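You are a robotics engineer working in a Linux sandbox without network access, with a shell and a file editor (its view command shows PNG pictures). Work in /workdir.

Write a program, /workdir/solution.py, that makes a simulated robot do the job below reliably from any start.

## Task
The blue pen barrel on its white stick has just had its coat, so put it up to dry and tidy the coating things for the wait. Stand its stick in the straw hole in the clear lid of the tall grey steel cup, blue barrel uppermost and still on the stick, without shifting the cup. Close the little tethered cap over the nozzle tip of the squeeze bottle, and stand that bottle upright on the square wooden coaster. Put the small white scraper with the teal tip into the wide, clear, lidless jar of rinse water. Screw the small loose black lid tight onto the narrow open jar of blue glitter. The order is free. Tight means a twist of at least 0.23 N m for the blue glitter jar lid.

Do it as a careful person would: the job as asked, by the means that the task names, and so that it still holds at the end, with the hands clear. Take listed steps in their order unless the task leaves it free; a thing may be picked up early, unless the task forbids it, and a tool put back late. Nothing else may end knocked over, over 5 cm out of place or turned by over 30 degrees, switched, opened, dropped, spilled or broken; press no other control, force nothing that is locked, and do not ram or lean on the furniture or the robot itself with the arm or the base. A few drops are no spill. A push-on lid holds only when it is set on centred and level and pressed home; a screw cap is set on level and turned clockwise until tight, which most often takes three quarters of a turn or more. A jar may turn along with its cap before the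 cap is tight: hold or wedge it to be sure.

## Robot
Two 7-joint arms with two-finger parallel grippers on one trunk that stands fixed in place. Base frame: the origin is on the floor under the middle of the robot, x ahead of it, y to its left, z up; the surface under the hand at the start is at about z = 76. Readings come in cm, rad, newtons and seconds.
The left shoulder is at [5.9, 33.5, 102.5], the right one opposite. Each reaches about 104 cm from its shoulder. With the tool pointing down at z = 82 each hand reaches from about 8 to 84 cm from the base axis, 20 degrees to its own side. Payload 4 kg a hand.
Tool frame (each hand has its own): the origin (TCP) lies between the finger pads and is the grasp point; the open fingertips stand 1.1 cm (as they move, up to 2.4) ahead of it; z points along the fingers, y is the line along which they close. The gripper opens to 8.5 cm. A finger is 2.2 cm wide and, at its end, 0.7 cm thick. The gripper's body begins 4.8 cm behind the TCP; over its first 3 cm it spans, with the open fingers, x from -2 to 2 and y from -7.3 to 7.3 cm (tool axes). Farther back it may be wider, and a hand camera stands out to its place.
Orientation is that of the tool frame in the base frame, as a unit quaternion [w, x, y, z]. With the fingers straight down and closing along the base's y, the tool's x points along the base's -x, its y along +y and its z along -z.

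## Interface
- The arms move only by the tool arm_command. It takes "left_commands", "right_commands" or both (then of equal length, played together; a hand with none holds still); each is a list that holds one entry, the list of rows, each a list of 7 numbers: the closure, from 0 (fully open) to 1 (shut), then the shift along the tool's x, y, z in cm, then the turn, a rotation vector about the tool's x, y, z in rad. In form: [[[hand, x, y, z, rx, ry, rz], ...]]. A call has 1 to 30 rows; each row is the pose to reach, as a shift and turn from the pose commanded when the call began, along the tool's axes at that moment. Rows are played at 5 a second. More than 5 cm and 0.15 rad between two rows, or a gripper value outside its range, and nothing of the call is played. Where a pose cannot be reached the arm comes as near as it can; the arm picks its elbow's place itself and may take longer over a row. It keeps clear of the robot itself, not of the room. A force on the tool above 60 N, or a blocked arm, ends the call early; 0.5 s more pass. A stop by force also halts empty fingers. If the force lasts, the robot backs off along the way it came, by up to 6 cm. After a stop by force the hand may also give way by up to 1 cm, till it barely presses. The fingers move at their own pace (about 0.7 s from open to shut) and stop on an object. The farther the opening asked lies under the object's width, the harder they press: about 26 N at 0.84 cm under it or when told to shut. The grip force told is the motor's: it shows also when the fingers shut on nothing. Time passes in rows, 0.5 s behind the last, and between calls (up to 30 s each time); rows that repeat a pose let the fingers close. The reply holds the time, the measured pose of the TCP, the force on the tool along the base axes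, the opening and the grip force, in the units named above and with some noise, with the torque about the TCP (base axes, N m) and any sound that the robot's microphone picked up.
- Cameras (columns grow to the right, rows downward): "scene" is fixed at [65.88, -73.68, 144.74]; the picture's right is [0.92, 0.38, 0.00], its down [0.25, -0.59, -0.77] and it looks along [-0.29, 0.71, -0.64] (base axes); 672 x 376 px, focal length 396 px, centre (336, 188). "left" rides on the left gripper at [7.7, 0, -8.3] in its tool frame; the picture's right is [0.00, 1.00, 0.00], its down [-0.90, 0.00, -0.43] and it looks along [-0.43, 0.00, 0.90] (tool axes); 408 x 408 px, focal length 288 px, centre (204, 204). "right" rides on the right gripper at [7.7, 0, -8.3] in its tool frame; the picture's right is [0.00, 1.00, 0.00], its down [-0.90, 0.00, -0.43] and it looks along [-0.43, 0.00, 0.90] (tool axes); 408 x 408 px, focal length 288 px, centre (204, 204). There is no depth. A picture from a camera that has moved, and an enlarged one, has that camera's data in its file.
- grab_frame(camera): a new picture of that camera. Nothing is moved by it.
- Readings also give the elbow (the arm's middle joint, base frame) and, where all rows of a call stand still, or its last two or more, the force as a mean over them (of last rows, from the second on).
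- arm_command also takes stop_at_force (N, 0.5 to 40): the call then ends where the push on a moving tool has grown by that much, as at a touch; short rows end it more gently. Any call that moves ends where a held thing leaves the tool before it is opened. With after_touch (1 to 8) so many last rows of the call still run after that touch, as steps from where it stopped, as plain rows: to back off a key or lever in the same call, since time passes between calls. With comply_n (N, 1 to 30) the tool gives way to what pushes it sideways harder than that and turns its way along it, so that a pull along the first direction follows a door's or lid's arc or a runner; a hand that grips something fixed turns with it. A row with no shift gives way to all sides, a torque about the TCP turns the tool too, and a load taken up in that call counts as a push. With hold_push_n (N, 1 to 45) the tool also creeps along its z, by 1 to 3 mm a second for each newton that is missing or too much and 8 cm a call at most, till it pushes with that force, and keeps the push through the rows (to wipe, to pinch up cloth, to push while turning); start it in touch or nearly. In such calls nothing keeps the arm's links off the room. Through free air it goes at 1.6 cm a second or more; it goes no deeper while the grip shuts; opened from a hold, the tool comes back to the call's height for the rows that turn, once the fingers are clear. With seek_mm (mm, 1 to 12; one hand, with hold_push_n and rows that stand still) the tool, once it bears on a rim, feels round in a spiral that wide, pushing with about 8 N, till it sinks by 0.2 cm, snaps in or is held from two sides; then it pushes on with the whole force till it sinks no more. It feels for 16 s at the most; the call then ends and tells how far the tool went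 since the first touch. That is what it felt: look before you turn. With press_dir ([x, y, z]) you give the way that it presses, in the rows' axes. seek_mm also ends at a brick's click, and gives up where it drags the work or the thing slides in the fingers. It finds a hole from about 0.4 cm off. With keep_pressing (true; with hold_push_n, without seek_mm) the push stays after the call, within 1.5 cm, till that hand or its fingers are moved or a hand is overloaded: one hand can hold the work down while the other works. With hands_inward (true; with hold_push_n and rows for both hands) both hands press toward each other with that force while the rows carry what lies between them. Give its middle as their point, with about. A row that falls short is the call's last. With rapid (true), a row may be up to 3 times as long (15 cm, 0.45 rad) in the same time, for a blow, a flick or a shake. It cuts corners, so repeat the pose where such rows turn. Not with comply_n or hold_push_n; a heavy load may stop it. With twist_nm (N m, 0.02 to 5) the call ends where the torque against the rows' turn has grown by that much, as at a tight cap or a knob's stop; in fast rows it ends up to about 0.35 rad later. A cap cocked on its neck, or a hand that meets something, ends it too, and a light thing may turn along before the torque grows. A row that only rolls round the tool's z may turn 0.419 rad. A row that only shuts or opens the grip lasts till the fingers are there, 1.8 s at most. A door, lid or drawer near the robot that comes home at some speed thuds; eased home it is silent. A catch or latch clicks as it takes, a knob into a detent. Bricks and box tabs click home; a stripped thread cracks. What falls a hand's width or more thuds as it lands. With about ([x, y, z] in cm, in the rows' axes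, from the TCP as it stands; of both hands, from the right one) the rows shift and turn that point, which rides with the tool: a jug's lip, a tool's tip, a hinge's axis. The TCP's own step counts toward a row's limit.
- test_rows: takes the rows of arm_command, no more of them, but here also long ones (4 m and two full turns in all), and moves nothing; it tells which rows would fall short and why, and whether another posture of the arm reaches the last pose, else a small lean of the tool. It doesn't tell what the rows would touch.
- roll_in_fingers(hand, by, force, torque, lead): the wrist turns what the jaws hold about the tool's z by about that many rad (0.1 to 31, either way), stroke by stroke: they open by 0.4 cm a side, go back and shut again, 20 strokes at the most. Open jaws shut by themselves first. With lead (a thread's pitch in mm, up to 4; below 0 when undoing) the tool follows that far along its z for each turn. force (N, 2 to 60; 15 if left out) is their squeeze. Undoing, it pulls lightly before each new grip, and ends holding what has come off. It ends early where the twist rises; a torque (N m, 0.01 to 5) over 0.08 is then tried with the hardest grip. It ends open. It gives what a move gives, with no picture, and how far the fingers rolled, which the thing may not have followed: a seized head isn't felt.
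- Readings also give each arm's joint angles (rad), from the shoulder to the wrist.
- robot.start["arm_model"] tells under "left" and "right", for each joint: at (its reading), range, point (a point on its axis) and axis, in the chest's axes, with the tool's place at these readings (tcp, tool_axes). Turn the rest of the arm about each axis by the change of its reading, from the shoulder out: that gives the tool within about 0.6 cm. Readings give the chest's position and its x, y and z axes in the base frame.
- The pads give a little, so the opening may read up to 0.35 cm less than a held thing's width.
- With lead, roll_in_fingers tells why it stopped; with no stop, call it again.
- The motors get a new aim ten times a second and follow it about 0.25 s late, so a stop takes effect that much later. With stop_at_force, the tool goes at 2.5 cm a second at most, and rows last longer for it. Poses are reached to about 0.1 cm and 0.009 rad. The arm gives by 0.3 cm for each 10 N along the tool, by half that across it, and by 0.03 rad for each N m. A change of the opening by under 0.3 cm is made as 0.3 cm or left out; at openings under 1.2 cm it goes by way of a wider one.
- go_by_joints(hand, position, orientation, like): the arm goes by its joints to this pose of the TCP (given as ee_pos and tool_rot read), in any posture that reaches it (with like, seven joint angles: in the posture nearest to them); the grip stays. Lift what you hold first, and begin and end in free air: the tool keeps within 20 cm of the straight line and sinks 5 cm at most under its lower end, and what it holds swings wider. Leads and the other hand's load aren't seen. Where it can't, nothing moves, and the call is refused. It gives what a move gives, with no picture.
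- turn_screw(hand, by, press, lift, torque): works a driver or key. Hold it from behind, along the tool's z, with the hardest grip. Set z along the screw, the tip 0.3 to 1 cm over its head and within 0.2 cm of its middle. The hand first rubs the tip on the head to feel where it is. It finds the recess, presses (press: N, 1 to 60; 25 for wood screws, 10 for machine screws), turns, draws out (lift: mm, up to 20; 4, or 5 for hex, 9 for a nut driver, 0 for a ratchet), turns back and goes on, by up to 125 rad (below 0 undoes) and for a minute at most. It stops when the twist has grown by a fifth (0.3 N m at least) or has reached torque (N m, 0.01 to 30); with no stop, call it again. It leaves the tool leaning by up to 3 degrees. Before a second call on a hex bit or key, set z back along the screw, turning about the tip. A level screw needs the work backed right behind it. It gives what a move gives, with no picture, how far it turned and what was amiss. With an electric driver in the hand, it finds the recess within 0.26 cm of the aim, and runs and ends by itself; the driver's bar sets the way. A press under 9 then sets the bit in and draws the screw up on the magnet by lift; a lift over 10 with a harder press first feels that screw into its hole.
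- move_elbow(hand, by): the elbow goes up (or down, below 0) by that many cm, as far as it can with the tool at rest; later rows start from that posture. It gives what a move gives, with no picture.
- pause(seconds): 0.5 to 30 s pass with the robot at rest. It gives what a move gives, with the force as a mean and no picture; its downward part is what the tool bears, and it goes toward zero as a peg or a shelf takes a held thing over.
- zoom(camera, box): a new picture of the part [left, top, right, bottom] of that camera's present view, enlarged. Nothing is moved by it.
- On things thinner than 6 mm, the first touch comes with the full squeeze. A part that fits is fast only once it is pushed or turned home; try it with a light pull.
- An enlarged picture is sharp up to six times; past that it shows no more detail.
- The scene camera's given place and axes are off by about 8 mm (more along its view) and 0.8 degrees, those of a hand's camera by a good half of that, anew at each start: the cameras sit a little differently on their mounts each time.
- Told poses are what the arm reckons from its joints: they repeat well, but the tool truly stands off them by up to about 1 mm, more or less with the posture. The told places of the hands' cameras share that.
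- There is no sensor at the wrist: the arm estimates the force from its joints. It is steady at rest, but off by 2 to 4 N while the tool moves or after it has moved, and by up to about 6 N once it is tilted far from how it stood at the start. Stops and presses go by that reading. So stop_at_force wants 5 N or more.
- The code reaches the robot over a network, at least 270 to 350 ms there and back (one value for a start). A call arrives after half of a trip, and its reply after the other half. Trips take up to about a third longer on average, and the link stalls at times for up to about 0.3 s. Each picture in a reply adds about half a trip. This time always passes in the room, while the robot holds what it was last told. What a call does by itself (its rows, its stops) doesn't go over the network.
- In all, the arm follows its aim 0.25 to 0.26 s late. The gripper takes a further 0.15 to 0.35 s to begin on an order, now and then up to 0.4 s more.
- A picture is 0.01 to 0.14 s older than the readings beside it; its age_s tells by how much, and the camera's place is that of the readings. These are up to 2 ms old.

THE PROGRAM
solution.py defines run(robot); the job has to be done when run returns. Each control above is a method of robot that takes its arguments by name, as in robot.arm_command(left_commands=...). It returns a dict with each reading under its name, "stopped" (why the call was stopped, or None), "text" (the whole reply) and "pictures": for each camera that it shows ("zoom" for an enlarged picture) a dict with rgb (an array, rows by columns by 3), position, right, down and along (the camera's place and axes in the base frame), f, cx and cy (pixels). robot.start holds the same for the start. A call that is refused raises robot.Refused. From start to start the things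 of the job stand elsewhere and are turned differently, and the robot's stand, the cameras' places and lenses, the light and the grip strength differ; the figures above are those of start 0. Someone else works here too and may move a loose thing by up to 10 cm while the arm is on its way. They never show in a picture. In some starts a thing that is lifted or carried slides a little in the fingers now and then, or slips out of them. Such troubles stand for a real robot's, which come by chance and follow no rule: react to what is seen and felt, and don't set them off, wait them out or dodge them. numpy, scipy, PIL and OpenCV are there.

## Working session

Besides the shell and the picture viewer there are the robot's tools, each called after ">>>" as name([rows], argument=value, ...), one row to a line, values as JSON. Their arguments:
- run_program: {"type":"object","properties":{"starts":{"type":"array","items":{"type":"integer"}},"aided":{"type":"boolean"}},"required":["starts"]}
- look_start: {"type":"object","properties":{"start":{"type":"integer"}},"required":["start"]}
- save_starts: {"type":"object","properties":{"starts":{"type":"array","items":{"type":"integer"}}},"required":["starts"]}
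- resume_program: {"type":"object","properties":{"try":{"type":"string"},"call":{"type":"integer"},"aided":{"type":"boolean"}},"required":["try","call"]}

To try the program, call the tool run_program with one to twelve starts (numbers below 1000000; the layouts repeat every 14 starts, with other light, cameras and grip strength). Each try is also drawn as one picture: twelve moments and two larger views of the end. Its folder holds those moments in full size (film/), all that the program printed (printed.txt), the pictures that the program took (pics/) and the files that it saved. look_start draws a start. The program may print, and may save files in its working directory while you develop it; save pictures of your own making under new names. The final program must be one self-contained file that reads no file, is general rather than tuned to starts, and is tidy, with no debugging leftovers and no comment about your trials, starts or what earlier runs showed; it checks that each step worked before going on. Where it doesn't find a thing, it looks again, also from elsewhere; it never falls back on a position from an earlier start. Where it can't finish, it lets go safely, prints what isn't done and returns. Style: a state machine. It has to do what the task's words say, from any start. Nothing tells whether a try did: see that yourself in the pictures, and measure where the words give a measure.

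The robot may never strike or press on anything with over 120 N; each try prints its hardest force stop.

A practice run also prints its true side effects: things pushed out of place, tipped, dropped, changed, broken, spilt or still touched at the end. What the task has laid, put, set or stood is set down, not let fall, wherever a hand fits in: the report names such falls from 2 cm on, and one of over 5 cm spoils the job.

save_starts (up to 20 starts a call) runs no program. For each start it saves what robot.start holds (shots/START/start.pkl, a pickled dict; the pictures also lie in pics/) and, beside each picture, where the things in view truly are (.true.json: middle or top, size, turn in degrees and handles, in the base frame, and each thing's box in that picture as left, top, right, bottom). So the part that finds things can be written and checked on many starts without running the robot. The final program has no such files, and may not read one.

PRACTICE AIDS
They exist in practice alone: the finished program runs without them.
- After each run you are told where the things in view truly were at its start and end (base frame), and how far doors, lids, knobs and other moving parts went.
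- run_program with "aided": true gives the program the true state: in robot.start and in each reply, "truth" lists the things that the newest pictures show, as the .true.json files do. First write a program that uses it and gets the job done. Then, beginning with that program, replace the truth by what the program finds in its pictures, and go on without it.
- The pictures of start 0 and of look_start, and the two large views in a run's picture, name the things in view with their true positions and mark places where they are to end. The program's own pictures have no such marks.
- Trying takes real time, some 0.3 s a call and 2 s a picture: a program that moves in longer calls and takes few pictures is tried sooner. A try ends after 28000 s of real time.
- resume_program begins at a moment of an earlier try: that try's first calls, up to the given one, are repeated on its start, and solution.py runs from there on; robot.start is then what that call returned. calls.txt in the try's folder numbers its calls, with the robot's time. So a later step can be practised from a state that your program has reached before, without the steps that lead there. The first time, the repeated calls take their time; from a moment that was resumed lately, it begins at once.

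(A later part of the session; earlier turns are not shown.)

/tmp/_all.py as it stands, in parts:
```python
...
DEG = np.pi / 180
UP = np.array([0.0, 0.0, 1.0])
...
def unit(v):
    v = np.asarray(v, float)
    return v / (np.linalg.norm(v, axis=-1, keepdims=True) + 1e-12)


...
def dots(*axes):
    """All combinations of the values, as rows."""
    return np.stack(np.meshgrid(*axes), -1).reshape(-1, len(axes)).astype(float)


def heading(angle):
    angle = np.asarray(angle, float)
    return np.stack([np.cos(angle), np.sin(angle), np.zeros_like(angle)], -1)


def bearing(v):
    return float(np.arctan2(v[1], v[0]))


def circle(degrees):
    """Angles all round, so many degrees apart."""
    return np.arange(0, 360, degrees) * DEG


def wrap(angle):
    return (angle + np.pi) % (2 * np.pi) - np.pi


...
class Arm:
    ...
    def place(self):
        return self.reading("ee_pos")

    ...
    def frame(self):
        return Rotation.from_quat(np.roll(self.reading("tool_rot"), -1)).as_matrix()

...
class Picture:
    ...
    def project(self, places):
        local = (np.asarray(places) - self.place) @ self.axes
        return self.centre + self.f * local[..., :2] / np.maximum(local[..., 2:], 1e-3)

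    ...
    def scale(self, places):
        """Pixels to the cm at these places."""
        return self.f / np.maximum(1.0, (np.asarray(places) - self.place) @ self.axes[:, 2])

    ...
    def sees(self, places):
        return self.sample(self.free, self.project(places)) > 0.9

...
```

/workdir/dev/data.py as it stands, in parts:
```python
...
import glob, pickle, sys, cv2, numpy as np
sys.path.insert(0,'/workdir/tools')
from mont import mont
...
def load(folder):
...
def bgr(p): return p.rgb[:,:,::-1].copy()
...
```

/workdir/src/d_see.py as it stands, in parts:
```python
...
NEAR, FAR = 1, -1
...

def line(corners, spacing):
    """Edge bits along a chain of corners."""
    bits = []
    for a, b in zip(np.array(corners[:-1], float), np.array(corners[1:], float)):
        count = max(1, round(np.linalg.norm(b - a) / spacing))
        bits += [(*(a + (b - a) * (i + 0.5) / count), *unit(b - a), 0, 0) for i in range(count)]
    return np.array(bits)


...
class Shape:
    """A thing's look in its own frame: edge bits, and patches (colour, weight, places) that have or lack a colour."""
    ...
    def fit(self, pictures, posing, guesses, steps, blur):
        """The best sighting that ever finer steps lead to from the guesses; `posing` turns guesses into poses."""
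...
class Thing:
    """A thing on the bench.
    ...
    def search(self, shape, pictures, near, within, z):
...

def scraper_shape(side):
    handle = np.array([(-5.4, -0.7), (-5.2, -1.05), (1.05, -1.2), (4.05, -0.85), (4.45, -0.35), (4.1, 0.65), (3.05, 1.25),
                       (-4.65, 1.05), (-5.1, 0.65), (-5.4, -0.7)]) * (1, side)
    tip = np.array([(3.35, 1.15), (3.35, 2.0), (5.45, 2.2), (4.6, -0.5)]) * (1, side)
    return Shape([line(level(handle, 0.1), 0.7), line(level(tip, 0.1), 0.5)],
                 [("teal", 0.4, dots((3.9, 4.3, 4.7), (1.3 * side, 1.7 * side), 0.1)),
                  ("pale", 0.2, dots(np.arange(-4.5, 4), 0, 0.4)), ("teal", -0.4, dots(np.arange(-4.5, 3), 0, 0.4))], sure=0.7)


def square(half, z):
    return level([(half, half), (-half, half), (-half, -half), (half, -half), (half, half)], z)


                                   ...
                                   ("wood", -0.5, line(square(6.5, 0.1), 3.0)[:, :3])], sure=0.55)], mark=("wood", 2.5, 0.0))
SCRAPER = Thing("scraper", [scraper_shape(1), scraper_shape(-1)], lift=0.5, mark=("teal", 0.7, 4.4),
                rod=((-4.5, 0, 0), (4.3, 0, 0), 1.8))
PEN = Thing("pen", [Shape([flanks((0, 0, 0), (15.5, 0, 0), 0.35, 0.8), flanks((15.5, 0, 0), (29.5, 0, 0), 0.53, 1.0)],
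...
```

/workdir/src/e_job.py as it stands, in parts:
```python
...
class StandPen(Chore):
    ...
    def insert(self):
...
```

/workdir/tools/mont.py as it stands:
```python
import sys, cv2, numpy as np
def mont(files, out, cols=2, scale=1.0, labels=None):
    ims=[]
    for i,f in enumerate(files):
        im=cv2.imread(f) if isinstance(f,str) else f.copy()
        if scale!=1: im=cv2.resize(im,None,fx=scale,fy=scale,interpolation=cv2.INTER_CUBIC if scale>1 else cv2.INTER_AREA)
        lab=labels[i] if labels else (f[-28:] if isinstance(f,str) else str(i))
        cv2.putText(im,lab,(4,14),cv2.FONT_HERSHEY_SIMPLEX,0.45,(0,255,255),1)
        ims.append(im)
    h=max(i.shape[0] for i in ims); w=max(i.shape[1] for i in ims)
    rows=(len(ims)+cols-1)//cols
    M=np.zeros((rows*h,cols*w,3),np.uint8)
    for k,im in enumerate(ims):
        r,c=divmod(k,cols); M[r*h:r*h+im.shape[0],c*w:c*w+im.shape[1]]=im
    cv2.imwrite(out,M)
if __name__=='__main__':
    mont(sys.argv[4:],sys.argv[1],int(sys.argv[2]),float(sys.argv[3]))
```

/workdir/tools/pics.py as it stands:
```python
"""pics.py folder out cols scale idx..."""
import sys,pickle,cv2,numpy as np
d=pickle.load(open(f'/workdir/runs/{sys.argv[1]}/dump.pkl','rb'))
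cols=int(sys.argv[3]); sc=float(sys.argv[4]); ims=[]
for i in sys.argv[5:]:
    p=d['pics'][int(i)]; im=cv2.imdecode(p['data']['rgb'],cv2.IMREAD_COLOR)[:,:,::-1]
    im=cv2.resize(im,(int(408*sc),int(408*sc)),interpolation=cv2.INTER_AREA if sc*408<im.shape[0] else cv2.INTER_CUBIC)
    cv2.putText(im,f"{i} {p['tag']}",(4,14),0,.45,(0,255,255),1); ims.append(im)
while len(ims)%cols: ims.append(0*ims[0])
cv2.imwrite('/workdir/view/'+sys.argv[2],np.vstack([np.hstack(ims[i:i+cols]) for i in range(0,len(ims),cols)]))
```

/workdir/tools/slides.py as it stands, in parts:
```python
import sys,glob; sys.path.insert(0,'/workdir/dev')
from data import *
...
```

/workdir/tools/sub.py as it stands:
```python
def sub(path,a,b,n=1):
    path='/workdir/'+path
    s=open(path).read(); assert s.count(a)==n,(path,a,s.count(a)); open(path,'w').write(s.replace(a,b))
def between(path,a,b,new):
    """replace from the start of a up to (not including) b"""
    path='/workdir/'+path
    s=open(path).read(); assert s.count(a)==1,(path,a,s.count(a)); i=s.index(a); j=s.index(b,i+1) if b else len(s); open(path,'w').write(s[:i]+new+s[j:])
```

>>> run_program(starts=[0,2,5,10], aided=true)

```text
start 0: the program ran to its end; ended at 1077 s after 382 calls; force stops 0; side effects: coaster was pushed out of place; picture: runs/014_start0/film.png
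truly, at the start (base frame, cm): bottle tip cap middle [60.4, -3.1, 94.4], turned to 72.0 degrees (shut 0.0, open 100.0); squeeze bottle middle [59.0, -5.4, 84.2], turned -107.0 degrees; wooden coaster middle [70.9, 13.1, 76.5], turned 70.0 degrees; silicone scraper middle [24.2, -12.6, 76.5], turned 53.0 degrees; rinse water jar middle [29.5, 31.0, 80.5], turned -160.0 degrees; blue glitter jar middle [37.7, 14.6, 79.7], turned 123.0 degrees; pen stick middle [55.0, -28.2, 76.7], turned 127.0 degrees; drying cup straw hole top [43.0, -10.0, 83.9], turned -90.0 degrees; clear cup lid middle [43.0, -9.6, 93.2], turned -90.0 degrees; crumpled paper scrap middle [40.2, -8.9, 89.0], turned -51.0 degrees; crumpled paper scrap middle [41.8, -13.0, 88.6], turned -119.0 degrees; crumpled paper scrap middle [41.8, -7.4, 89.1], turned 116.0 degrees; crumpled paper scrap middle [44.3, -12.9, 88.7], turned -26.0 degrees; crumpled paper scrap middle [44.3, -7.1, 88.7], turned -142.0 degrees; crumpled paper scrap middle [43.1, -13.2, 87.3], turned 100.0 degrees; crumpled paper scrap middle [42.8, -6.8, 87.6], turned 100.0 degrees
truly, at the end (base frame, cm): bottle tip cap middle [75.7, 20.9, 96.2], turned to -0.0 degrees (shut 0.0, open 100.0); squeeze bottle middle [75.5, 20.4, 85.0], turned -107.0 degrees; wooden coaster middle [75.1, 19.9, 76.5], turned 64.0 degrees; rinse water jar middle [29.5, 31.0, 80.5], turned -160.0 degrees; blue glitter jar middle [37.6, 14.7, 79.7], turned 119.0 degrees; pen stick middle [43.0, -10.0, 93.3], turned -150.0 degrees; tumbler middle [57.0, -56.9, 85.8], turned -83.0 degrees; left turner arm middle [55.2, -42.1, 85.8], turned to 0.0 degrees (shut 0.0, open 360.0); top-coated pen barrel middle [43.0, -10.0, 106.3], turned -150.0 degrees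; right turner arm middle [64.9, -55.9, 85.8], turned to -0.0 degrees (shut 0.0, open 360.0)
truly, parts that move: bottle tip cap turns from 0 (shut) to 100 (open) degrees: 72 at the start, 0 to 72 on the way, -0 at the end; left turner arm turns from 0 (shut) to 360 (open) degrees: 0 at the start, 0 to 0 on the way, 0 at the end; right turner arm turns from 0 (shut) to 360 (open) degrees: -0 at the start, -0 to -0 on the way, -0 at the end; phone holder turns from 0 (shut) to 80 (open) degrees: 0 at the start, 0 to 0 on the way, 0 at the end; stand pole slides from 0 (shut) to 130 (open) mm: 0.1 at the start, 0.1 to 0.1 on the way, 0.1 at the end; phone holder jaw slides from 0 (shut) to 28 (open) mm: -0 at the start, -0 to -0 on the way, -0 at the end; stand twist clutch turns from 0 (shut) to 90 (open) degrees: 0 at the start, 0 to 0 on the way, 0 at the end; heat gun button slides from 0 (shut) to 2 (open) mm: -0 at the start, -0 to -0 on the way, -0 at the end
Trouble in 'pick' (put the scraper into the jar of rinse water): the scraper slipped out of the fingers
Trouble in 'pick' (screw the black lid tight onto the glitter jar): the black lid slipped out of the fingers
Trouble in 'aim' (stand the squeeze bottle on the coaster): the coaster is not where it was
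Trouble in 'pick' (stand the pen's stick in the straw hole of the cup): the pen slipped out of the fingers
Done: put the scraper into the jar of rinse water
Done: screw the black lid tight onto the glitter jar
Done: close the tip cap of the squeeze bottle
Done: stand the squeeze bottle on the coaster
Done: stand the pen's stick in the straw hole of the cup
clock 1077.1 calls 382 pics 105

start 2: the program ran to its end; ended at 1211 s after 419 calls; force stops 0; side effects: stirrer was pushed out of place; dose cup was pushed out of place; dose cup was pushed out of place; brush paint was pushed out of place; stirrer was pushed out of place; coaster was pushed out of place; picture: runs/014_start2/film.png
truly, at the start (base frame, cm): bottle tip cap middle [63.8, -0.1, 94.4], turned to 72.0 degrees (shut 0.0, open 100.0); squeeze bottle middle [65.3, -2.4, 84.2], turned -43.0 degrees; wooden coaster middle [69.4, 16.0, 76.5], turned 76.0 degrees; silicone scraper middle [34.5, -8.3, 76.5], turned 80.0 degrees; rinse water jar middle [29.3, 41.1, 80.5], turned 136.0 degrees; blue glitter jar middle [46.1, 10.9, 79.7], turned 143.0 degrees; pen stick middle [60.0, -23.2, 76.7], turned 127.0 degrees; drying cup straw hole top [48.0, -5.0, 83.9], turned -90.0 degrees; clear cup lid middle [48.0, -4.6, 93.2], turned -90.0 degrees; crumpled paper scrap middle [44.9, -6.0, 89.0], turned -7.0 degrees; crumpled paper scrap middle [46.8, -8.0, 88.6], turned -119.0 degrees; crumpled paper scrap middle [49.3, -7.9, 88.7], turned -26.0 degrees; crumpled paper scrap middle [45.2, -3.9, 89.0], turned -51.0 degrees; crumpled paper scrap middle [45.6, -7.0, 87.6], turned -124.0 degrees; crumpled paper scrap middle [48.1, -8.2, 87.3], turned 100.0 degrees; crumpled paper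 scrap middle [46.8, -2.4, 89.1], turned 116.0 degrees
truly, at the end (base frame, cm): silicone scraper middle [29.2, 41.1, 81.2], turned -22.0 degrees; rinse water jar middle [29.3, 41.1, 80.5], turned 136.0 degrees; blue glitter jar middle [46.1, 10.7, 79.7], turned 140.0 degrees; pen stick middle [47.9, -4.8, 93.3], turned -162.0 degrees; tumbler middle [62.0, -51.9, 85.8], turned -83.0 degrees; left turner arm middle [60.2, -37.1, 85.8], turned to 0.0 degrees (shut 0.0, open 360.0)
truly, parts that move: bottle tip cap turns from 0 (shut) to 100 (open) degrees: 72 at the start, -0 to 72 on the way, -0 at the end; left turner arm turns from 0 (shut) to 360 (open) degrees: 0 at the start, 0 to 0 on the way, 0 at the end; heat gun button slides from 0 (shut) to 2 (open) mm: -0 at the start, -0 to -0 on the way, -0 at the end; right turner arm turns from 0 (shut) to 360 (open) degrees: -0 at the start, -0 to -0 on the way, -0 at the end; scale tare button slides from 0 (shut) to 2 (open) mm: -0 at the start, -0 to -0 on the way, -0 at the end
Trouble in 'pick' (put the scraper into the jar of rinse water): the scraper slipped out of the fingers
Trouble in 'pick' (screw the black lid tight onto the glitter jar): the black lid slipped out of the fingers
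Trouble in 'carry' (stand the squeeze bottle on the coaster): no way to reach the coaster
Trouble in 'pick' (stand the pen's stick in the straw hole of the cup): the pen slipped out of the fingers
Done: put the scraper into the jar of rinse water
Done: screw the black lid tight onto the glitter jar
Done: close the tip cap of the squeeze bottle
Done: stand the squeeze bottle on the coaster
Done: stand the pen's stick in the straw hole of the cup
clock 1210.6 calls 419 pics 118

start 5: the program ran to its end; ended at 1685 s after 569 calls; force stops 0; side effects: stirrer was pushed out of place; dose cup was pushed out of place; stirrer was pushed out of place; brush flat was pushed out of place; brush wide was pushed out of place; brush paint was pushed out of place; picture: runs/014_start5/film.png
truly, at the start (base frame, cm): bottle tip cap middle [65.1, -5.4, 94.4], turned to 72.0 degrees (shut 0.0, open 100.0); squeeze bottle middle [63.6, -7.7, 84.2], turned -110.0 degrees; wooden coaster middle [63.9, 12.1, 76.5], turned -21.0 degrees; silicone scraper middle [42.2, 10.3, 76.5], turned 78.0 degrees; rinse water jar middle [28.2, 42.2, 80.5], turned -27.0 degrees; blue glitter jar middle [30.2, -6.2, 79.7], turned -164.0 degrees; pen stick middle [55.0, -28.2, 76.7], turned 127.0 degrees; drying cup straw hole top [43.0, -10.0, 83.9], turned -90.0 degrees; clear cup lid middle [43.0, -9.6, 93.2], turned -90.0 degrees; crumpled paper scrap middle [44.3, -12.9, 88.7], turned -26.0 degrees; crumpled paper scrap middle [39.9, -11.0, 89.0], turned -7.0 degrees; crumpled paper scrap middle [41.8, -13.0, 88.6], turned -119.0 degrees; crumpled paper scrap middle [40.2, -8.9, 89.0], turned -51.0 degrees; crumpled paper scrap middle [41.8, -7.4, 89.1], turned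 116.0 degrees; crumpled paper scrap middle [44.3, -7.1, 88.7], turned -142.0 degrees; crumpled paper scrap middle [40.5, -12.0, 87.6], turned -124.0 degrees
truly, at the end (base frame, cm): squeeze bottle middle [60.9, 52.1, 84.9], turned -69.0 degrees; wooden coaster middle [61.0, 52.3, 76.4], turned 17.0 degrees; rinse water jar middle [28.2, 42.2, 80.5], turned -27.0 degrees; blue glitter jar middle [30.0, -5.8, 79.7], turned -163.0 degrees; pen stick middle [43.0, -10.3, 93.3], turned -150.0 degrees; nozzle cap middle [60.9, 52.1, 94.2], turned -69.0 degrees; tumbler middle [57.0, -56.9, 85.8], turned -83.0 degrees; left turner arm middle [55.2, -42.1, 85.8], turned to 0.0 degrees (shut 0.0, open 360.0); top-coated pen barrel middle [42.9, -10.8, 106.3], turned -150.0 degrees
truly, parts that move: bottle tip cap turns from 0 (shut) to 100 (open) degrees: 72 at the start, 0 to 72 on the way, -0 at the end; left turner arm turns from 0 (shut) to 360 (open) degrees: 0 at the start, 0 to 0 on the way, 0 at the end; stand pole slides from 0 (shut) to 130 (open) mm: 0.1 at the start, 0.1 to 0.1 on the way, 0.1 at the end; stand twist clutch turns from 0 (shut) to 90 (open) degrees: 0 at the start, 0 to 0 on the way, 0 at the end; heat gun button slides from 0 (shut) to 2 (open) mm: -0 at the start, -0 to -0 on the way, -0 at the end; phone holder turns from 0 (shut) to 80 (open) degrees: 0 at the start, 0 to 0 on the way, 0 at the end; phone holder jaw slides from 0 (shut) to 28 (open) mm: -0 at the start, -0 to -0 on the way, -0 at the end; scale tare button slides from 0 (shut) to 2 (open) mm: -0 at the start, -0 to -0 on the way, -0 at the end
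Trouble in 'pick' (put the scraper into the jar of rinse water): the scraper slipped out of the fingers
Trouble in 'pick' (put the scraper into the jar of rinse water): the left hand fell short: stopped in row 6 (left hand): the held thing left the tool; the commanded pose is now the measured one
Trouble in 'pick' (screw the black lid tight onto the glitter jar): the black lid slipped out of the fingers
Trouble in 'pick' (screw the black lid tight onto the glitter jar): the left hand did not get through: stopped in row 24 (left hand): the force on the tool changed by as much as was asked; the commanded pose now lies on the row's line, as far along as the tool got
Trouble in 'carry' (stand the squeeze bottle on the coaster): no headway in state 'carry'
Trouble in 'pick' (stand the pen's stick in the straw hole of the cup): the pen slipped out of the fingers
Trouble in 'check' (put the scraper into the jar of rinse water): the scraper does not show in the jar
Trouble in 'check' (put the scraper into the jar of rinse water): the scraper does not show in the jar
Trouble in 'check' (put the scraper into the jar of rinse water): the scraper does not show in the jar
NOT DONE: put the scraper into the jar of rinse water
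Done: screw the black lid tight onto the glitter jar
Done: close the tip cap of the squeeze bottle
Done: stand the squeeze bottle on the coaster
Done: stand the pen's stick in the straw hole of the cup
clock 1685.0 calls 569 pics 175

start 10: the program ran to its end; ended at 1108 s after 395 calls; force stops 0; side effects: coaster was pushed out of place; coaster was pushed out of place; picture: runs/014_start10/film.png
truly, at the start (base frame, cm): bottle tip cap middle [73.3, -2.9, 94.4], turned to 72.0 degrees (shut 0.0, open 100.0); squeeze bottle middle [71.8, -5.2, 84.2], turned -109.0 degrees; wooden coaster middle [65.2, 5.3, 76.5], turned 88.0 degrees; silicone scraper middle [37.6, 6.9, 76.5], turned -91.0 degrees; rinse water jar middle [29.4, 29.1, 80.5], turned -179.0 degrees; blue glitter jar middle [24.9, -5.7, 79.7], turned 41.0 degrees; pen stick middle [55.0, -33.2, 76.7], turned 127.0 degrees; drying cup straw hole top [43.0, -15.0, 83.9], turned -90.0 degrees; clear cup lid middle [43.0, -14.6, 93.2], turned -90.0 degrees; crumpled paper scrap middle [40.2, -13.9, 89.0], turned -51.0 degrees; crumpled paper scrap middle [39.9, -16.0, 89.0], turned -7.0 degrees; crumpled paper scrap middle [41.8, -12.4, 89.1], turned 116.0 degrees; crumpled paper scrap middle [41.8, -18.0, 88.6], turned -119.0 degrees; crumpled paper scrap middle [44.3, -12.1, 88.7], turned -142.0 degrees; crumpled paper scrap middle [44.3, -17.9, 88.7], turned -26.0 degrees; crumpled paper scrap middle [43.1, -18.2, 87.3], turned 100.0 degrees
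truly, at the end (base frame, cm): bottle tip cap middle [51.5, 33.9, 96.1], turned to -0.0 degrees (shut 0.0, open 100.0); squeeze bottle middle [51.4, 33.6, 84.9], turned -99.0 degrees; wooden coaster middle [51.5, 33.5, 76.4], turned 123.0 degrees; silicone scraper middle [29.1, 29.2, 81.3], turned 79.0 degrees; rinse water jar middle [29.4, 29.1, 80.5], turned -179.0 degrees; blue glitter jar middle [24.9, -5.8, 79.7], turned 41.0 degrees; pen stick middle [43.0, -15.0, 93.3], turned -160.0 degrees; nozzle cap middle [51.4, 33.6, 94.2], turned -99.0 degrees; left turner arm middle [55.2, -47.1, 85.8], turned to 0.0 degrees (shut 0.0, open 360.0); top-coated pen barrel middle [43.0, -15.0, 106.3], turned -160.0 degrees; tumbler middle [57.0, -61.9, 85.8], turned -83.0 degrees; tile coaster middle [43.7, 40.3, 76.4], turned -57.0 degrees; crumpled paper scrap middle [41.8, -17.9, 88.6], turned -116.0 degrees; clear cup lid middle [43.0, -14.6, 93.2], turned -90.0 degrees; crumpled paper scrap middle [39.9, -16.1, 89.1], turned -9.0 degrees; crumpled paper scrap middle [44.3, -18.0, 88.6], turned -30.0 degrees
truly, parts that move: bottle tip cap turns from 0 (shut) to 100 (open) degrees: 72 at the start, -0 to 72 on the way, -0 at the end; left turner arm turns from 0 (shut) to 360 (open) degrees: 0 at the start, 0 to 0 on the way, 0 at the end; right turner arm turns from 0 (shut) to 360 (open) degrees: -0 at the start, -0 to -0 on the way, -0 at the end; stand pole slides from 0 (shut) to 130 (open) mm: 0.1 at the start, 0.1 to 0.1 on the way, 0.1 at the end; phone holder turns from 0 (shut) to 80 (open) degrees: 0 at the start, 0 to 0 on the way, 0 at the end; stand twist clutch turns from 0 (shut) to 90 (open) degrees: 0 at the start, 0 to 0 on the way, 0 at the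 end; heat gun button slides from 0 (shut) to 2 (open) mm: -0 at the start, -0 to -0 on the way, -0 at the end; scale tare button slides from 0 (shut) to 2 (open) mm: -0 at the start, -0 to -0 on the way, -0 at the end
Trouble in 'pick' (put the scraper into the jar of rinse water): the left hand fell short: stopped in row 5 (left hand): the held thing left the tool; the commanded pose is now the measured one
Trouble in 'pick' (screw the black lid tight onto the glitter jar): the black lid slipped out of the fingers
Trouble in 'carry' (stand the squeeze bottle on the coaster): no headway in state 'carry'
Trouble in 'pick' (stand the pen's stick in the straw hole of the cup): the pen slipped out of the fingers
Done: put the scraper into the jar of rinse water
Done: screw the black lid tight onto the glitter jar
Done: close the tip cap of the squeeze bottle
Done: stand the squeeze bottle on the coaster
Done: stand the pen's stick in the straw hole of the cup
clock 1107.5 calls 395 pics 115
```

```bash
cd /workdir && f=runs/014_start5/trace.txt; grep -nE "^==|~~|DROP|TROUB|fit (scraper|black)" $f | cut -c1-130 | awk 'NR<=75'; for s in 0 2 10; do echo $s; grep -A14 DROP runs/014_start$s/trace.txt | grep -E "DROP|~~" | cut -c1-80 | tr '\n' ' '; echo; done
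```

```text
9:== Job.survey cpu=1
37:   fit black lid0 pics=10 0.54 at [43.99 20.03 76.  ] err=[-0.01  0.03] 2.8s
38:   fit scraper0 pics=10 1.20 at [42.62 10.26 76.5 ] err=[-0.07  0.06] da=0 0.7s
39:   fit scraper1 pics=10 0.71 at [42.64 10.19 76.5 ] err=[-0.05 -0.  ] da=0 1.0s
41:== Job.choose cpu=20
42:== RinseScraper.find cpu=20
46:   fit scraper0 pics=[11] 1.32 at [42.72 10.21 76.5 ] err=[0.03 0.02] da=0 0.1s
47:   fit scraper0 pics=[11] 1.32 at [42.71 10.2  76.5 ] err=[0.02 0.01] da=0 0.1s
48:== RinseScraper.pick cpu=20
52:   fit scraper0 pics=[12] 1.35 at [42.72 10.21 76.5 ] err=[0.03 0.02] da=0 0.1s
53:   fit scraper0 pics=[12] 1.35 at [42.72 10.21 76.5 ] err=[0.03 0.02] da=0 0.2s
56:   fit scraper0 pics=[13] 1.30 at [42.73 10.21 76.5 ] err=[0.04 0.01] da=0 0.1s
57:   fit scraper0 pics=[13] 1.30 at [42.73 10.2  76.5 ] err=[0.04 0.01] da=0 0.1s
60:   DROP scraper
62:   ~~ e scraper:[42.1, 10.3, 84.6] y77.0 t0
64:   ~~ e scraper:[41.3, 8.5, 76.5] y65.0 t0
67:!! TROUBLE the scraper slipped out of the fingers
68:== Job.recover cpu=21
71:== Job.survey cpu=21
98:   fit black lid0 pics=8 0.48 at [43.99 20.12 76.  ] err=[-0.01  0.12] 1.6s
99:   fit scraper0 pics=8 1.30 at [41.72  8.23 76.5 ] err=[-0.03 -0.05] da=1 0.6s
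100:   fit scraper1 pics=8 0.79 at [41.77  8.32 76.5 ] err=[0.02 0.03] da=1 0.5s
102:== Job.choose cpu=36
103:== RinseScraper.find cpu=36
107:   fit scraper0 pics=[22] 1.33 at [41.84  8.28 76.5 ] err=[ 0.08 -0.01] da=1 0.1s
108:   fit scraper0 pics=[22] 1.33 at [41.84  8.29 76.5 ] err=[ 0.08 -0.  ] da=1 0.2s
109:== RinseScraper.pick cpu=36
113:   fit scraper0 pics=[23] 1.26 at [41.8   8.24 76.5 ] err=[ 0.05 -0.05] da=0 0.1s
114:   fit scraper0 pics=[23] 1.23 at [41.74  8.1  76.5 ] err=[-0.01 -0.19] da=1 0.2s
117:   fit scraper0 pics=[24] 1.18 at [41.72  8.   76.5 ] err=[-0.04 -0.29] da=0 0.1s
118:   fit scraper0 pics=[24] 1.18 at [41.71  8.   76.5 ] err=[-0.04 -0.29] da=0 0.2s
122:   ~~ e scraper:[43.9, 5.3, 77.0] y73.0 t90
123:!! TROUBLE the left hand fell short: stopped in row 6 (left hand): the held thing left the tool; the commanded pose is now the
124:== Job.recover cpu=38
127:== Job.survey cpu=38
153:   fit black lid0 pics=8 0.52 at [43.94 20.16 76.  ] err=[-0.06  0.16] 1.9s
154:   fit scraper0 pics=8 0.50 UNSURE at [ 63.67 -20.92  76.5 ] err=[ 19.3  -26.07] da=-39 0.5s
155:   fit scraper1 pics=8 0.54 UNSURE at [ 64.96 -19.79  76.5 ] err=[ 20.59 -24.94] da=-33 0.5s
157:== Job.choose cpu=53
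158:== CloseGlitterJar.find cpu=53
166:   fit black lid0 pics=[34] 0.70 at [44.02 20.02 76.  ] err=[0.02 0.02] 0.1s
167:   fit black lid0 pics=[34] 0.70 at [44.04 20.02 76.  ] err=[0.04 0.02] 0.1s
168:== CloseGlitterJar.hold cpu=54
182:== CloseGlitterJar.pick cpu=57
186:   fit black lid0 pics=[37] 0.56 at [43.95 20.2  76.  ] err=[-0.05  0.2 ] 0.1s
187:   fit black lid0 pics=[37] 0.56 at [43.94 20.19 76.  ] err=[-0.06  0.19] 0.1s
190:   fit black lid0 pics=[38] 0.37 at [43.95 19.96 76.  ] err=[-0.05 -0.04] 0.1s
191:   fit black lid0 pics=[38] 0.37 at [43.95 19.96 76.  ] err=[-0.05 -0.04] 0.1s
194:   DROP black lid
196:   ~~ r jar lid:[44.0, 20.0, 84.7] y-90.0 t0
198:   ~~ r jar lid:[41.5, 19.5, 76.6] y-92.0 t0
201:!! TROUBLE the black lid slipped out of the fingers
202:== Job.recover cpu=58
209:== Job.survey cpu=59
234:   fit black lid0 pics=8 0.49 at [72.28 29.   76.  ] err=[30.78  9.5 ] 1.7s
235:   fit scraper0 pics=8 0.45 UNSURE at [ 63.58 -21.08  76.5 ] err=[ 19.2  -26.23] da=-38 0.5s
236:   fit scraper1 pics=8 0.47 UNSURE at [ 63.9 -20.8  76.5] err=[ 19.52 -25.96] da=-37 0.5s
238:== Job.choose cpu=73
239:== CloseGlitterJar.find cpu=73
247:   fit black lid0 pics=[48] 0.74 at [71.52 28.4  76.  ] err=[30.02  8.9 ] 0.1s
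248:   fit black lid0 pics=[48] 0.77 at [65.99 23.42 76.  ] err=[24.49  3.92] 0.1s
249:== CloseGlitterJar.hold cpu=73
263:== CloseGlitterJar.pick cpu=77
267:   fit black lid0 pics=[51] 0.09 UNSURE at [70.84 27.5  76.  ] err=[29.34  8.  ] 0.1s
268:   fit black lid0 pics=[51] 0.74 at [69.05 28.54 76.  ] err=[27.55  9.04] 0.1s
272:   fit black lid0 pics=[52] 0.74 at [71.62 28.44 76.  ] err=[30.12  8.94] 0.1s
273:   fit black lid0 pics=[52] 0.76 at [66.08 23.45 76.  ] err=[24.58  3.95] 0.1s
274:== CloseGlitterJar.pick cpu=78
278:   fit black lid0 pics=[53] 0.09 UNSURE at [71.41 27.66 76.  ] err=[29.91  8.16] 0.1s
279:   fit black lid0 pics=[53] 0.75 at [70.85 23.09 76.  ] err=[29.35  3.59] 0.1s
281:!! TROUBLE the left hand did not get through: stopped in row 24 (left hand): the force on the tool changed by as much as was a
282:== Job.recover cpu=79
290:== Job.survey cpu=80
316:   fit black lid0 pics=8 0.37 at [41.41 19.52 76.  ] err=[-0.09  0.02] 1.7s
317:   fit scraper0 pics=8 0.48 UNSURE at [59.92 52.01 76.5 ] err=[15.54 46.85] da=69 0.3s
0
   DROP scraper    ~~ e scraper:[24.2, -12.6, 84.5] y52.0 t0    ~~ e scraper:[23.3, -13.4, 76.5] y29.0 t0    DROP black lid    ~~ r jar lid:[43.9, 20.0, 84.7] y-90.0 t0    ~~ r jar lid:[43.9, 20.0, 76.6] y-90.0 t0    DROP bottle    ~~ e tip cap:[59.1, -5.2, 97.7] now=0.0    ~~ ze bottle:[58.9, -5.5, 86.6] y-107.0 t0    ~~ e tip cap:[59.2, -5.2, 95.4] now=0.0    ~~ ze bottle:[59.0, -5.5, 84.2] y-107.0 t0    ~~ e tip cap:[66.7, 6.3, 95.6] now=-0.0    ~~ ze bottle:[66.6, 6.0, 84.4] y-107.0 t0    ~~ e tip cap:[71.3, 13.2, 95.6] now=-0.0    DROP pen    ~~ pen stick:[55.0, -28.2, 84.7] y127.0 t90    ~~ pen stick:[54.8, -28.4, 76.7] y127.0 t90 
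2
   DROP scraper    ~~ e scraper:[34.6, -8.4, 84.5] y81.0 t0    ~~ e scraper:[34.9, -9.8, 76.5] y54.0 t0    DROP black lid    ~~ r jar lid:[49.0, 25.0, 84.7] y-90.0 t0    ~~ r jar lid:[49.0, 25.0, 76.6] y-90.0 t0    DROP bottle    ~~ e tip cap:[65.0, -2.3, 97.8] now=-0.0    ~~ ze bottle:[65.2, -2.6, 86.6] y-44.0 t0    ~~ e tip cap:[65.1, -2.3, 95.4] now=0.0    ~~ ze bottle:[65.3, -2.7, 84.2] y-45.0 t0    ~~ e tip cap:[68.0, 10.8, 95.4] now=-0.0    ~~ ze bottle:[68.3, 10.6, 84.3] y-17.0 t0    ~~ n coaster:[69.8, 18.5, 76.5] y76.0 t0    DROP pen    ~~ pen stick:[60.1, -23.3, 84.8] y127.0 t90    ~~ pen stick:[60.0, -23.4, 76.7] y127.0 t90 
10
   DROP scraper    ~~ e scraper:[37.6, 7.4, 76.5] y-89.0 t0    DROP black lid    ~~ r jar lid:[43.9, 15.1, 84.6] y-90.0 t0    ~~ r jar lid:[44.1, 15.0, 76.6] y-90.0 t0    DROP bottle    ~~ e tip cap:[72.1, -4.9, 97.8] now=-0.0    ~~ ze bottle:[71.9, -5.2, 86.7] y-108.0 t0    ~~ e tip cap:[72.6, -5.4, 95.4] now=-0.0    ~~ ze bottle:[72.3, -5.7, 84.2] y-118.0 t0    ~~ e tip cap:[65.9, 5.3, 95.5] now=-0.0    ~~ ze bottle:[65.6, 5.0, 84.3] y-117.0 t0    ~~ n coaster:[61.5, 12.1, 76.5] y109.0 t0    DROP pen    ~~ pen stick:[55.1, -33.3, 84.6] y127.0 t90    ~~ pen stick:[54.9, -33.4, 76.7] y127.0 t90 
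```

```bash
cd /workdir && sed -n '118,122p' runs/014_start5/trace.txt | cut -c1-330; grep -B3 "left the tool" runs/014_start10/trace.txt | head -4 | cut -c1-330; grep -B2 "left the tool" runs/011_start15/trace.txt | head -3 | cut -c1-330; python3 tools/pics.py 014_start5 a.png 3 1.1 25 27 34 48 51 52
```

```text
   fit scraper0 pics=[24] 1.18 at [41.71  8.   76.5 ] err=[-0.04 -0.29] da=0 0.2s
[64 t=184.8] arm l p=[39.84  3.37 78.7 ] F=[0.6 0.3 3.6] T=[0.04 0.06 0.16] w=2.56 gf=0.1  
[65 t=186.8] arm l p=[39.84  3.37 78.71] F=[0.5 0.4 3.6] T=[0.03 0.07 0.17] w=2.08 gf=29.7  
[66 t=189.1] arm l p=[39.78  3.36 87.71] F=[ 0.  -0.5  1.5] T=[0.18 0.18 0.12] w=0.0 gf=25.3  ['stopped in row 6 (left hand): the held thing left the tool']
   ~~ e scraper:[43.9, 5.3, 77.0] y73.0 t90
[29 t=79.6] arm l p=[36.65 10.88 78.81] F=[0.  0.7 0.1] T=[ 0.04 -0.08 -0.1 ] w=2.55 gf=0.0  
[30 t=81.6] arm l p=[36.65 10.88 78.81] F=[0.  0.6 0.1] T=[ 0.04 -0.07 -0.09] w=2.2 gf=40.5  
   DROP scraper
[31 t=83.4] arm l p=[36.71 10.91 85.14] F=[ 0.8 -0.4  1.2] T=[ 0.2   0.06 -0.2 ] w=0.0 gf=33.3  ['stopped in row 5 (left hand): the held thing left the tool']
[29 t=81.8] arm l p=[32.18 15.93 78.84] F=[-0.2  1.   1.1] T=[-0.13  0.   -0.04] w=2.51 gf=0.1  
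[30 t=83.7] arm l p=[32.18 15.93 78.85] F=[0.1 0.7 1.2] T=[-0.08  0.03 -0.07] w=2.16 gf=27.2  
[31 t=85.5] arm l p=[32.18 15.93 86.35] F=[0.2 1.5 2. ] T=[-0.15 -0.12 -0.1 ] w=0.32 gf=1.3  ['stopped in row 6 (left hand): the held thing left the tool']
```

View /workdir/view/a.png

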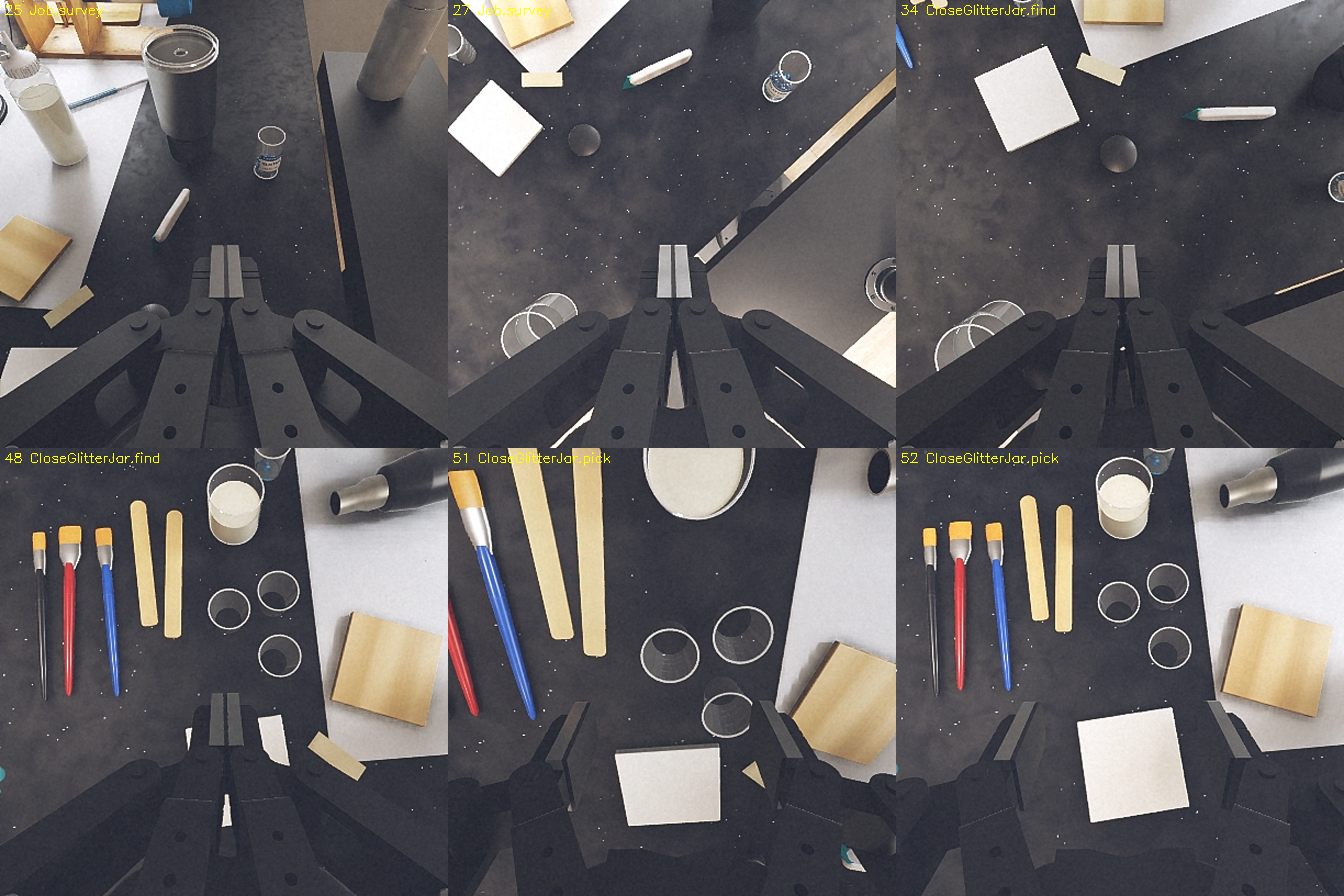

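```bash
cd /workdir && cat > /tmp/t_edge.py <<'E'
import sys; sys.path.insert(0,'/workdir/dev')
from data import *
P,d=load('014_start5')
t=P[40].truth['silicone scraper']; print(t)
c=np.array(t['centre']); a=t['yaw']*DEG
best=[]
for i,p in enumerate(P):
    if i>=25 and p.truth['silicone scraper']['centre']==t['centre'] and p.sees(np.array([c+5*heading(a),c-5*heading(a)])).all():
        s=unit(c-p.place); best.append((round(float(p.scale(c)),1),i,int(np.arcsin(-s[2])/DEG),int(wrap(bearing(s)-a)/DEG)))
best.sort(reverse=True); print(best[:14])
ims=[]
for _,i,_,_ in best[:8]:
    p=P[i]; u,v=p.project(c); h=7*p.scale(c)
    M=np.array([[150/h,0,150-u*150/h],[0,150/h,150-v*150/h]]); im=cv2.warpAffine(bgr(p),M,(300,300),flags=cv2.INTER_CUBIC); cv2.putText(im,str(i),(4,14),0,.5,(0,255,255)); ims.append(im)
cv2.imwrite('/workdir/view/a.png',np.vstack([np.hstack(ims[:4]),np.hstack(ims[4:])]))
E
python3 /tmp/t_edge.py
```

```text
{'name': 'silicone scraper', 'centre': [43.9, 5.3, 77.0], 'size': [10.8, 3.9, 1.0], 'yaw': 73.0, 'tilt': 90, 'foot_top_z': [74.1, 79.9], 'n': 121}
[(11.8, 157, 32, -89), (11.3, 160, 64, -80), (9.5, 71, 80, -58), (8.8, 156, 46, -90), (8.3, 152, 45, -32), (7.8, 154, 64, -95), (7.8, 30, 81, -119), (7.5, 95, 74, 6), (7.4, 136, 79, -39), (7.2, 155, 64, -135), (7.2, 151, 64, -135), (7.2, 34, 65, -142), (7.1, 62, 59, 28), (7.0, 167, 67, -147)]
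```

View /workdir/view/a.png

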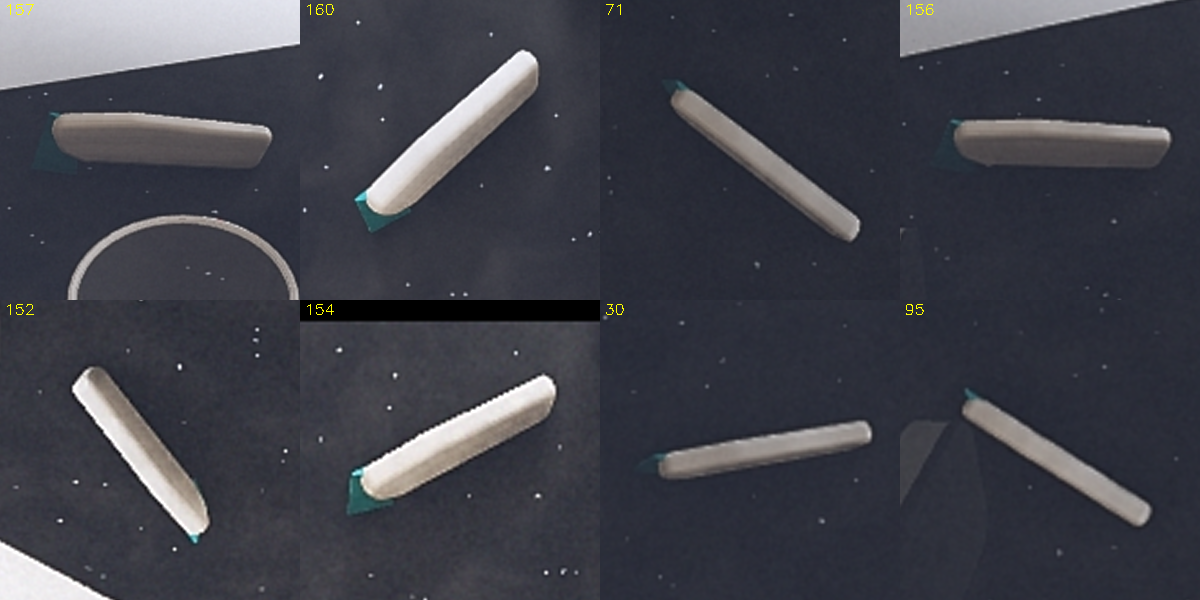

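```bash
cd /workdir && cat > /tmp/ed.py <<'E'
import sys; sys.path.insert(0,'/workdir/tools')
from sub import *
sub('src/d_see.py','def line(corners, spacing):','def line(corners, spacing, half=0):')
sub('src/d_see.py','*unit(b - a), 0, 0) for i','*unit(b - a), 0, half) for i')
sub('src/d_see.py','def scraper_shape(side):','def flat_scraper(side):')
sub('src/d_see.py','''def square(half, z):''','''def scraper_on_edge(slope, blade_height):
    """It rests on its straight edge or, sloping, on the corner of its blade."""
    def outline(z):
        return [(x, y, z + slope * (x + 5)) for x, y in ((-5.2, -0.42), (4.0, -0.42), (4.0, 0.42), (-5.2, 0.42), (-5.2, -0.42))]

    spine = np.array([(x, 0, 0.7 + slope * (x + 5)) for x in np.arange(-4.5, 3)])
    return Shape([line(outline(1.55), 0.6, FAR), line(outline(-0.35), 0.6, NEAR)],
                 [("teal", 0.4, dots((4.7, 4.9), 0, (blade_height - 0.3, blade_height + 0.3))),
                  ("pale", 0.2, spine), ("teal", -0.4, spine)], sure=0.7)


def square(half, z):''')
sub('src/d_see.py','''SCRAPER = Thing("scraper", [scraper_shape(1), scraper_shape(-1)], lift=0.5, mark=("teal", 0.7, 4.4),
''','''FLAT_SCRAPERS = [flat_scraper(1), flat_scraper(-1)]
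SCRAPER = Thing("scraper", FLAT_SCRAPERS + [scraper_on_edge(0.1, 0.6), scraper_on_edge(0.0, 2.0)], lift=0.5, mark=("teal", 0.7, 4.4),
''')
E
python3 /tmp/ed.py; cat > /tmp/t_edge2.py <<'E'
import sys; sys.path.insert(0,'/workdir/dev')
from data import *
P,d=load('014_start5')
c=np.array([43.9,5.3,76.5]); a=73*DEG
pics=[P[i] for i in (157,160,71,156,152,154,30,95)]
def posing(g): return g[:,:3],(Rotation.from_rotvec(g[:,3:4]*UP)*Rotation.from_rotvec(g[:,4:]*(0,1,0))).as_matrix()
s=SCRAPER.shapes[2].fit(pics,posing,np.array([[*c,a,0]]),(.4,.4,.4,.05,.05),.2); print(s.place,s.azimuth/DEG,s.frame[2,0],s.score)
ims=[]
for p in pics:
    u,v=p.project(c); h=7*p.scale(c)
    M=np.array([[150/h,0,150-u*150/h],[0,150/h,150-v*150/h]]); im=cv2.warpAffine(bgr(p),M,(300,300),flags=cv2.INTER_CUBIC)
    for pts,col in ((s.shape.edges[:,:3],(0,0,255)),(s.shape.patches[0][2],(0,255,255))):
        for q in p.project(s.place+pts@s.frame.T): cv2.circle(im,tuple(int(round(x)) for x in M@[*q,1]),1,col,-1)
    ims.append(im)
cv2.imwrite('/workdir/view/a.png',np.vstack([np.hstack(ims[:4]),np.hstack(ims[4:])]))
import itertools
for k,g in itertools.groupby(range(len(P)),key=lambda i:P[i].tag):
    g=list(g)
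    if k=='Job.survey':
        print(g[0],[(round(x.score,2),x.place[:2].round(1).tolist(),round(x.azimuth/DEG)) for x in (SCRAPER.search(sh,[P[i] for i in g],None,0,76.5) for sh in SCRAPER.shapes)])
E
python3 /tmp/t_edge2.py
```

```text
[43.78  5.24 76.56] 73.23495295240811 0.0034886185376603648 1.0892721324891343
3 [(1.18, [42.6, 10.3], 81), (0.68, [42.6, 10.3], 82), (0.77, [42.0, 10.3], 85), (0.75, [63.5, -20.4], 37)]
14 [(1.3, [41.7, 8.2], 69), (0.79, [41.8, 8.3], 69), (0.78, [40.9, 8.1], 75), (0.74, [63.6, -20.4], 36)]
25 [(0.5, [63.7, -20.9], 37), (0.54, [65.0, -19.8], 43), (1.11, [43.8, 5.2], 73), (1.08, [43.9, 5.2], 72)]
39 [(0.45, [63.6, -21.1], 38), (0.47, [63.9, -20.8], 39), (0.83, [43.8, 5.3], 73), (0.83, [43.8, 5.0], 72)]
54 [(0.48, [59.9, 52.0], 145), (0.54, [56.0, 58.1], -78), (0.91, [43.8, 5.4], 72), (0.81, [43.9, 5.1], 71)]
90 [(0.7, [56.5, 52.4], 113), (0.59, [58.4, 56.0], -158), (1.06, [43.8, 5.2], 73), (0.98, [43.8, 5.0], 72)]
113 [(0.55, [66.8, -18.6], 37), (0.54, [66.7, -18.6], 37), (1.03, [43.7, 5.3], 73), (0.92, [43.8, 5.2], 72)]
131 [(0.61, [56.4, 51.9], 115), (0.51, [57.4, 55.5], -156), (1.05, [43.9, 5.2], 73), (1.01, [43.9, 5.1], 72)]
142 [(0.4, [79.8, 5.9], 95), (0.44, [79.5, 4.5], 105), (1.14, [43.8, 5.3], 73), (1.0, [43.9, 4.9], 71)]
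167 [(0.56, [77.4, 36.3], -50), (0.57, [77.4, 36.2], -49), (1.0, [43.8, 5.3], 73), (0.87, [43.8, 5.2], 72)]
```

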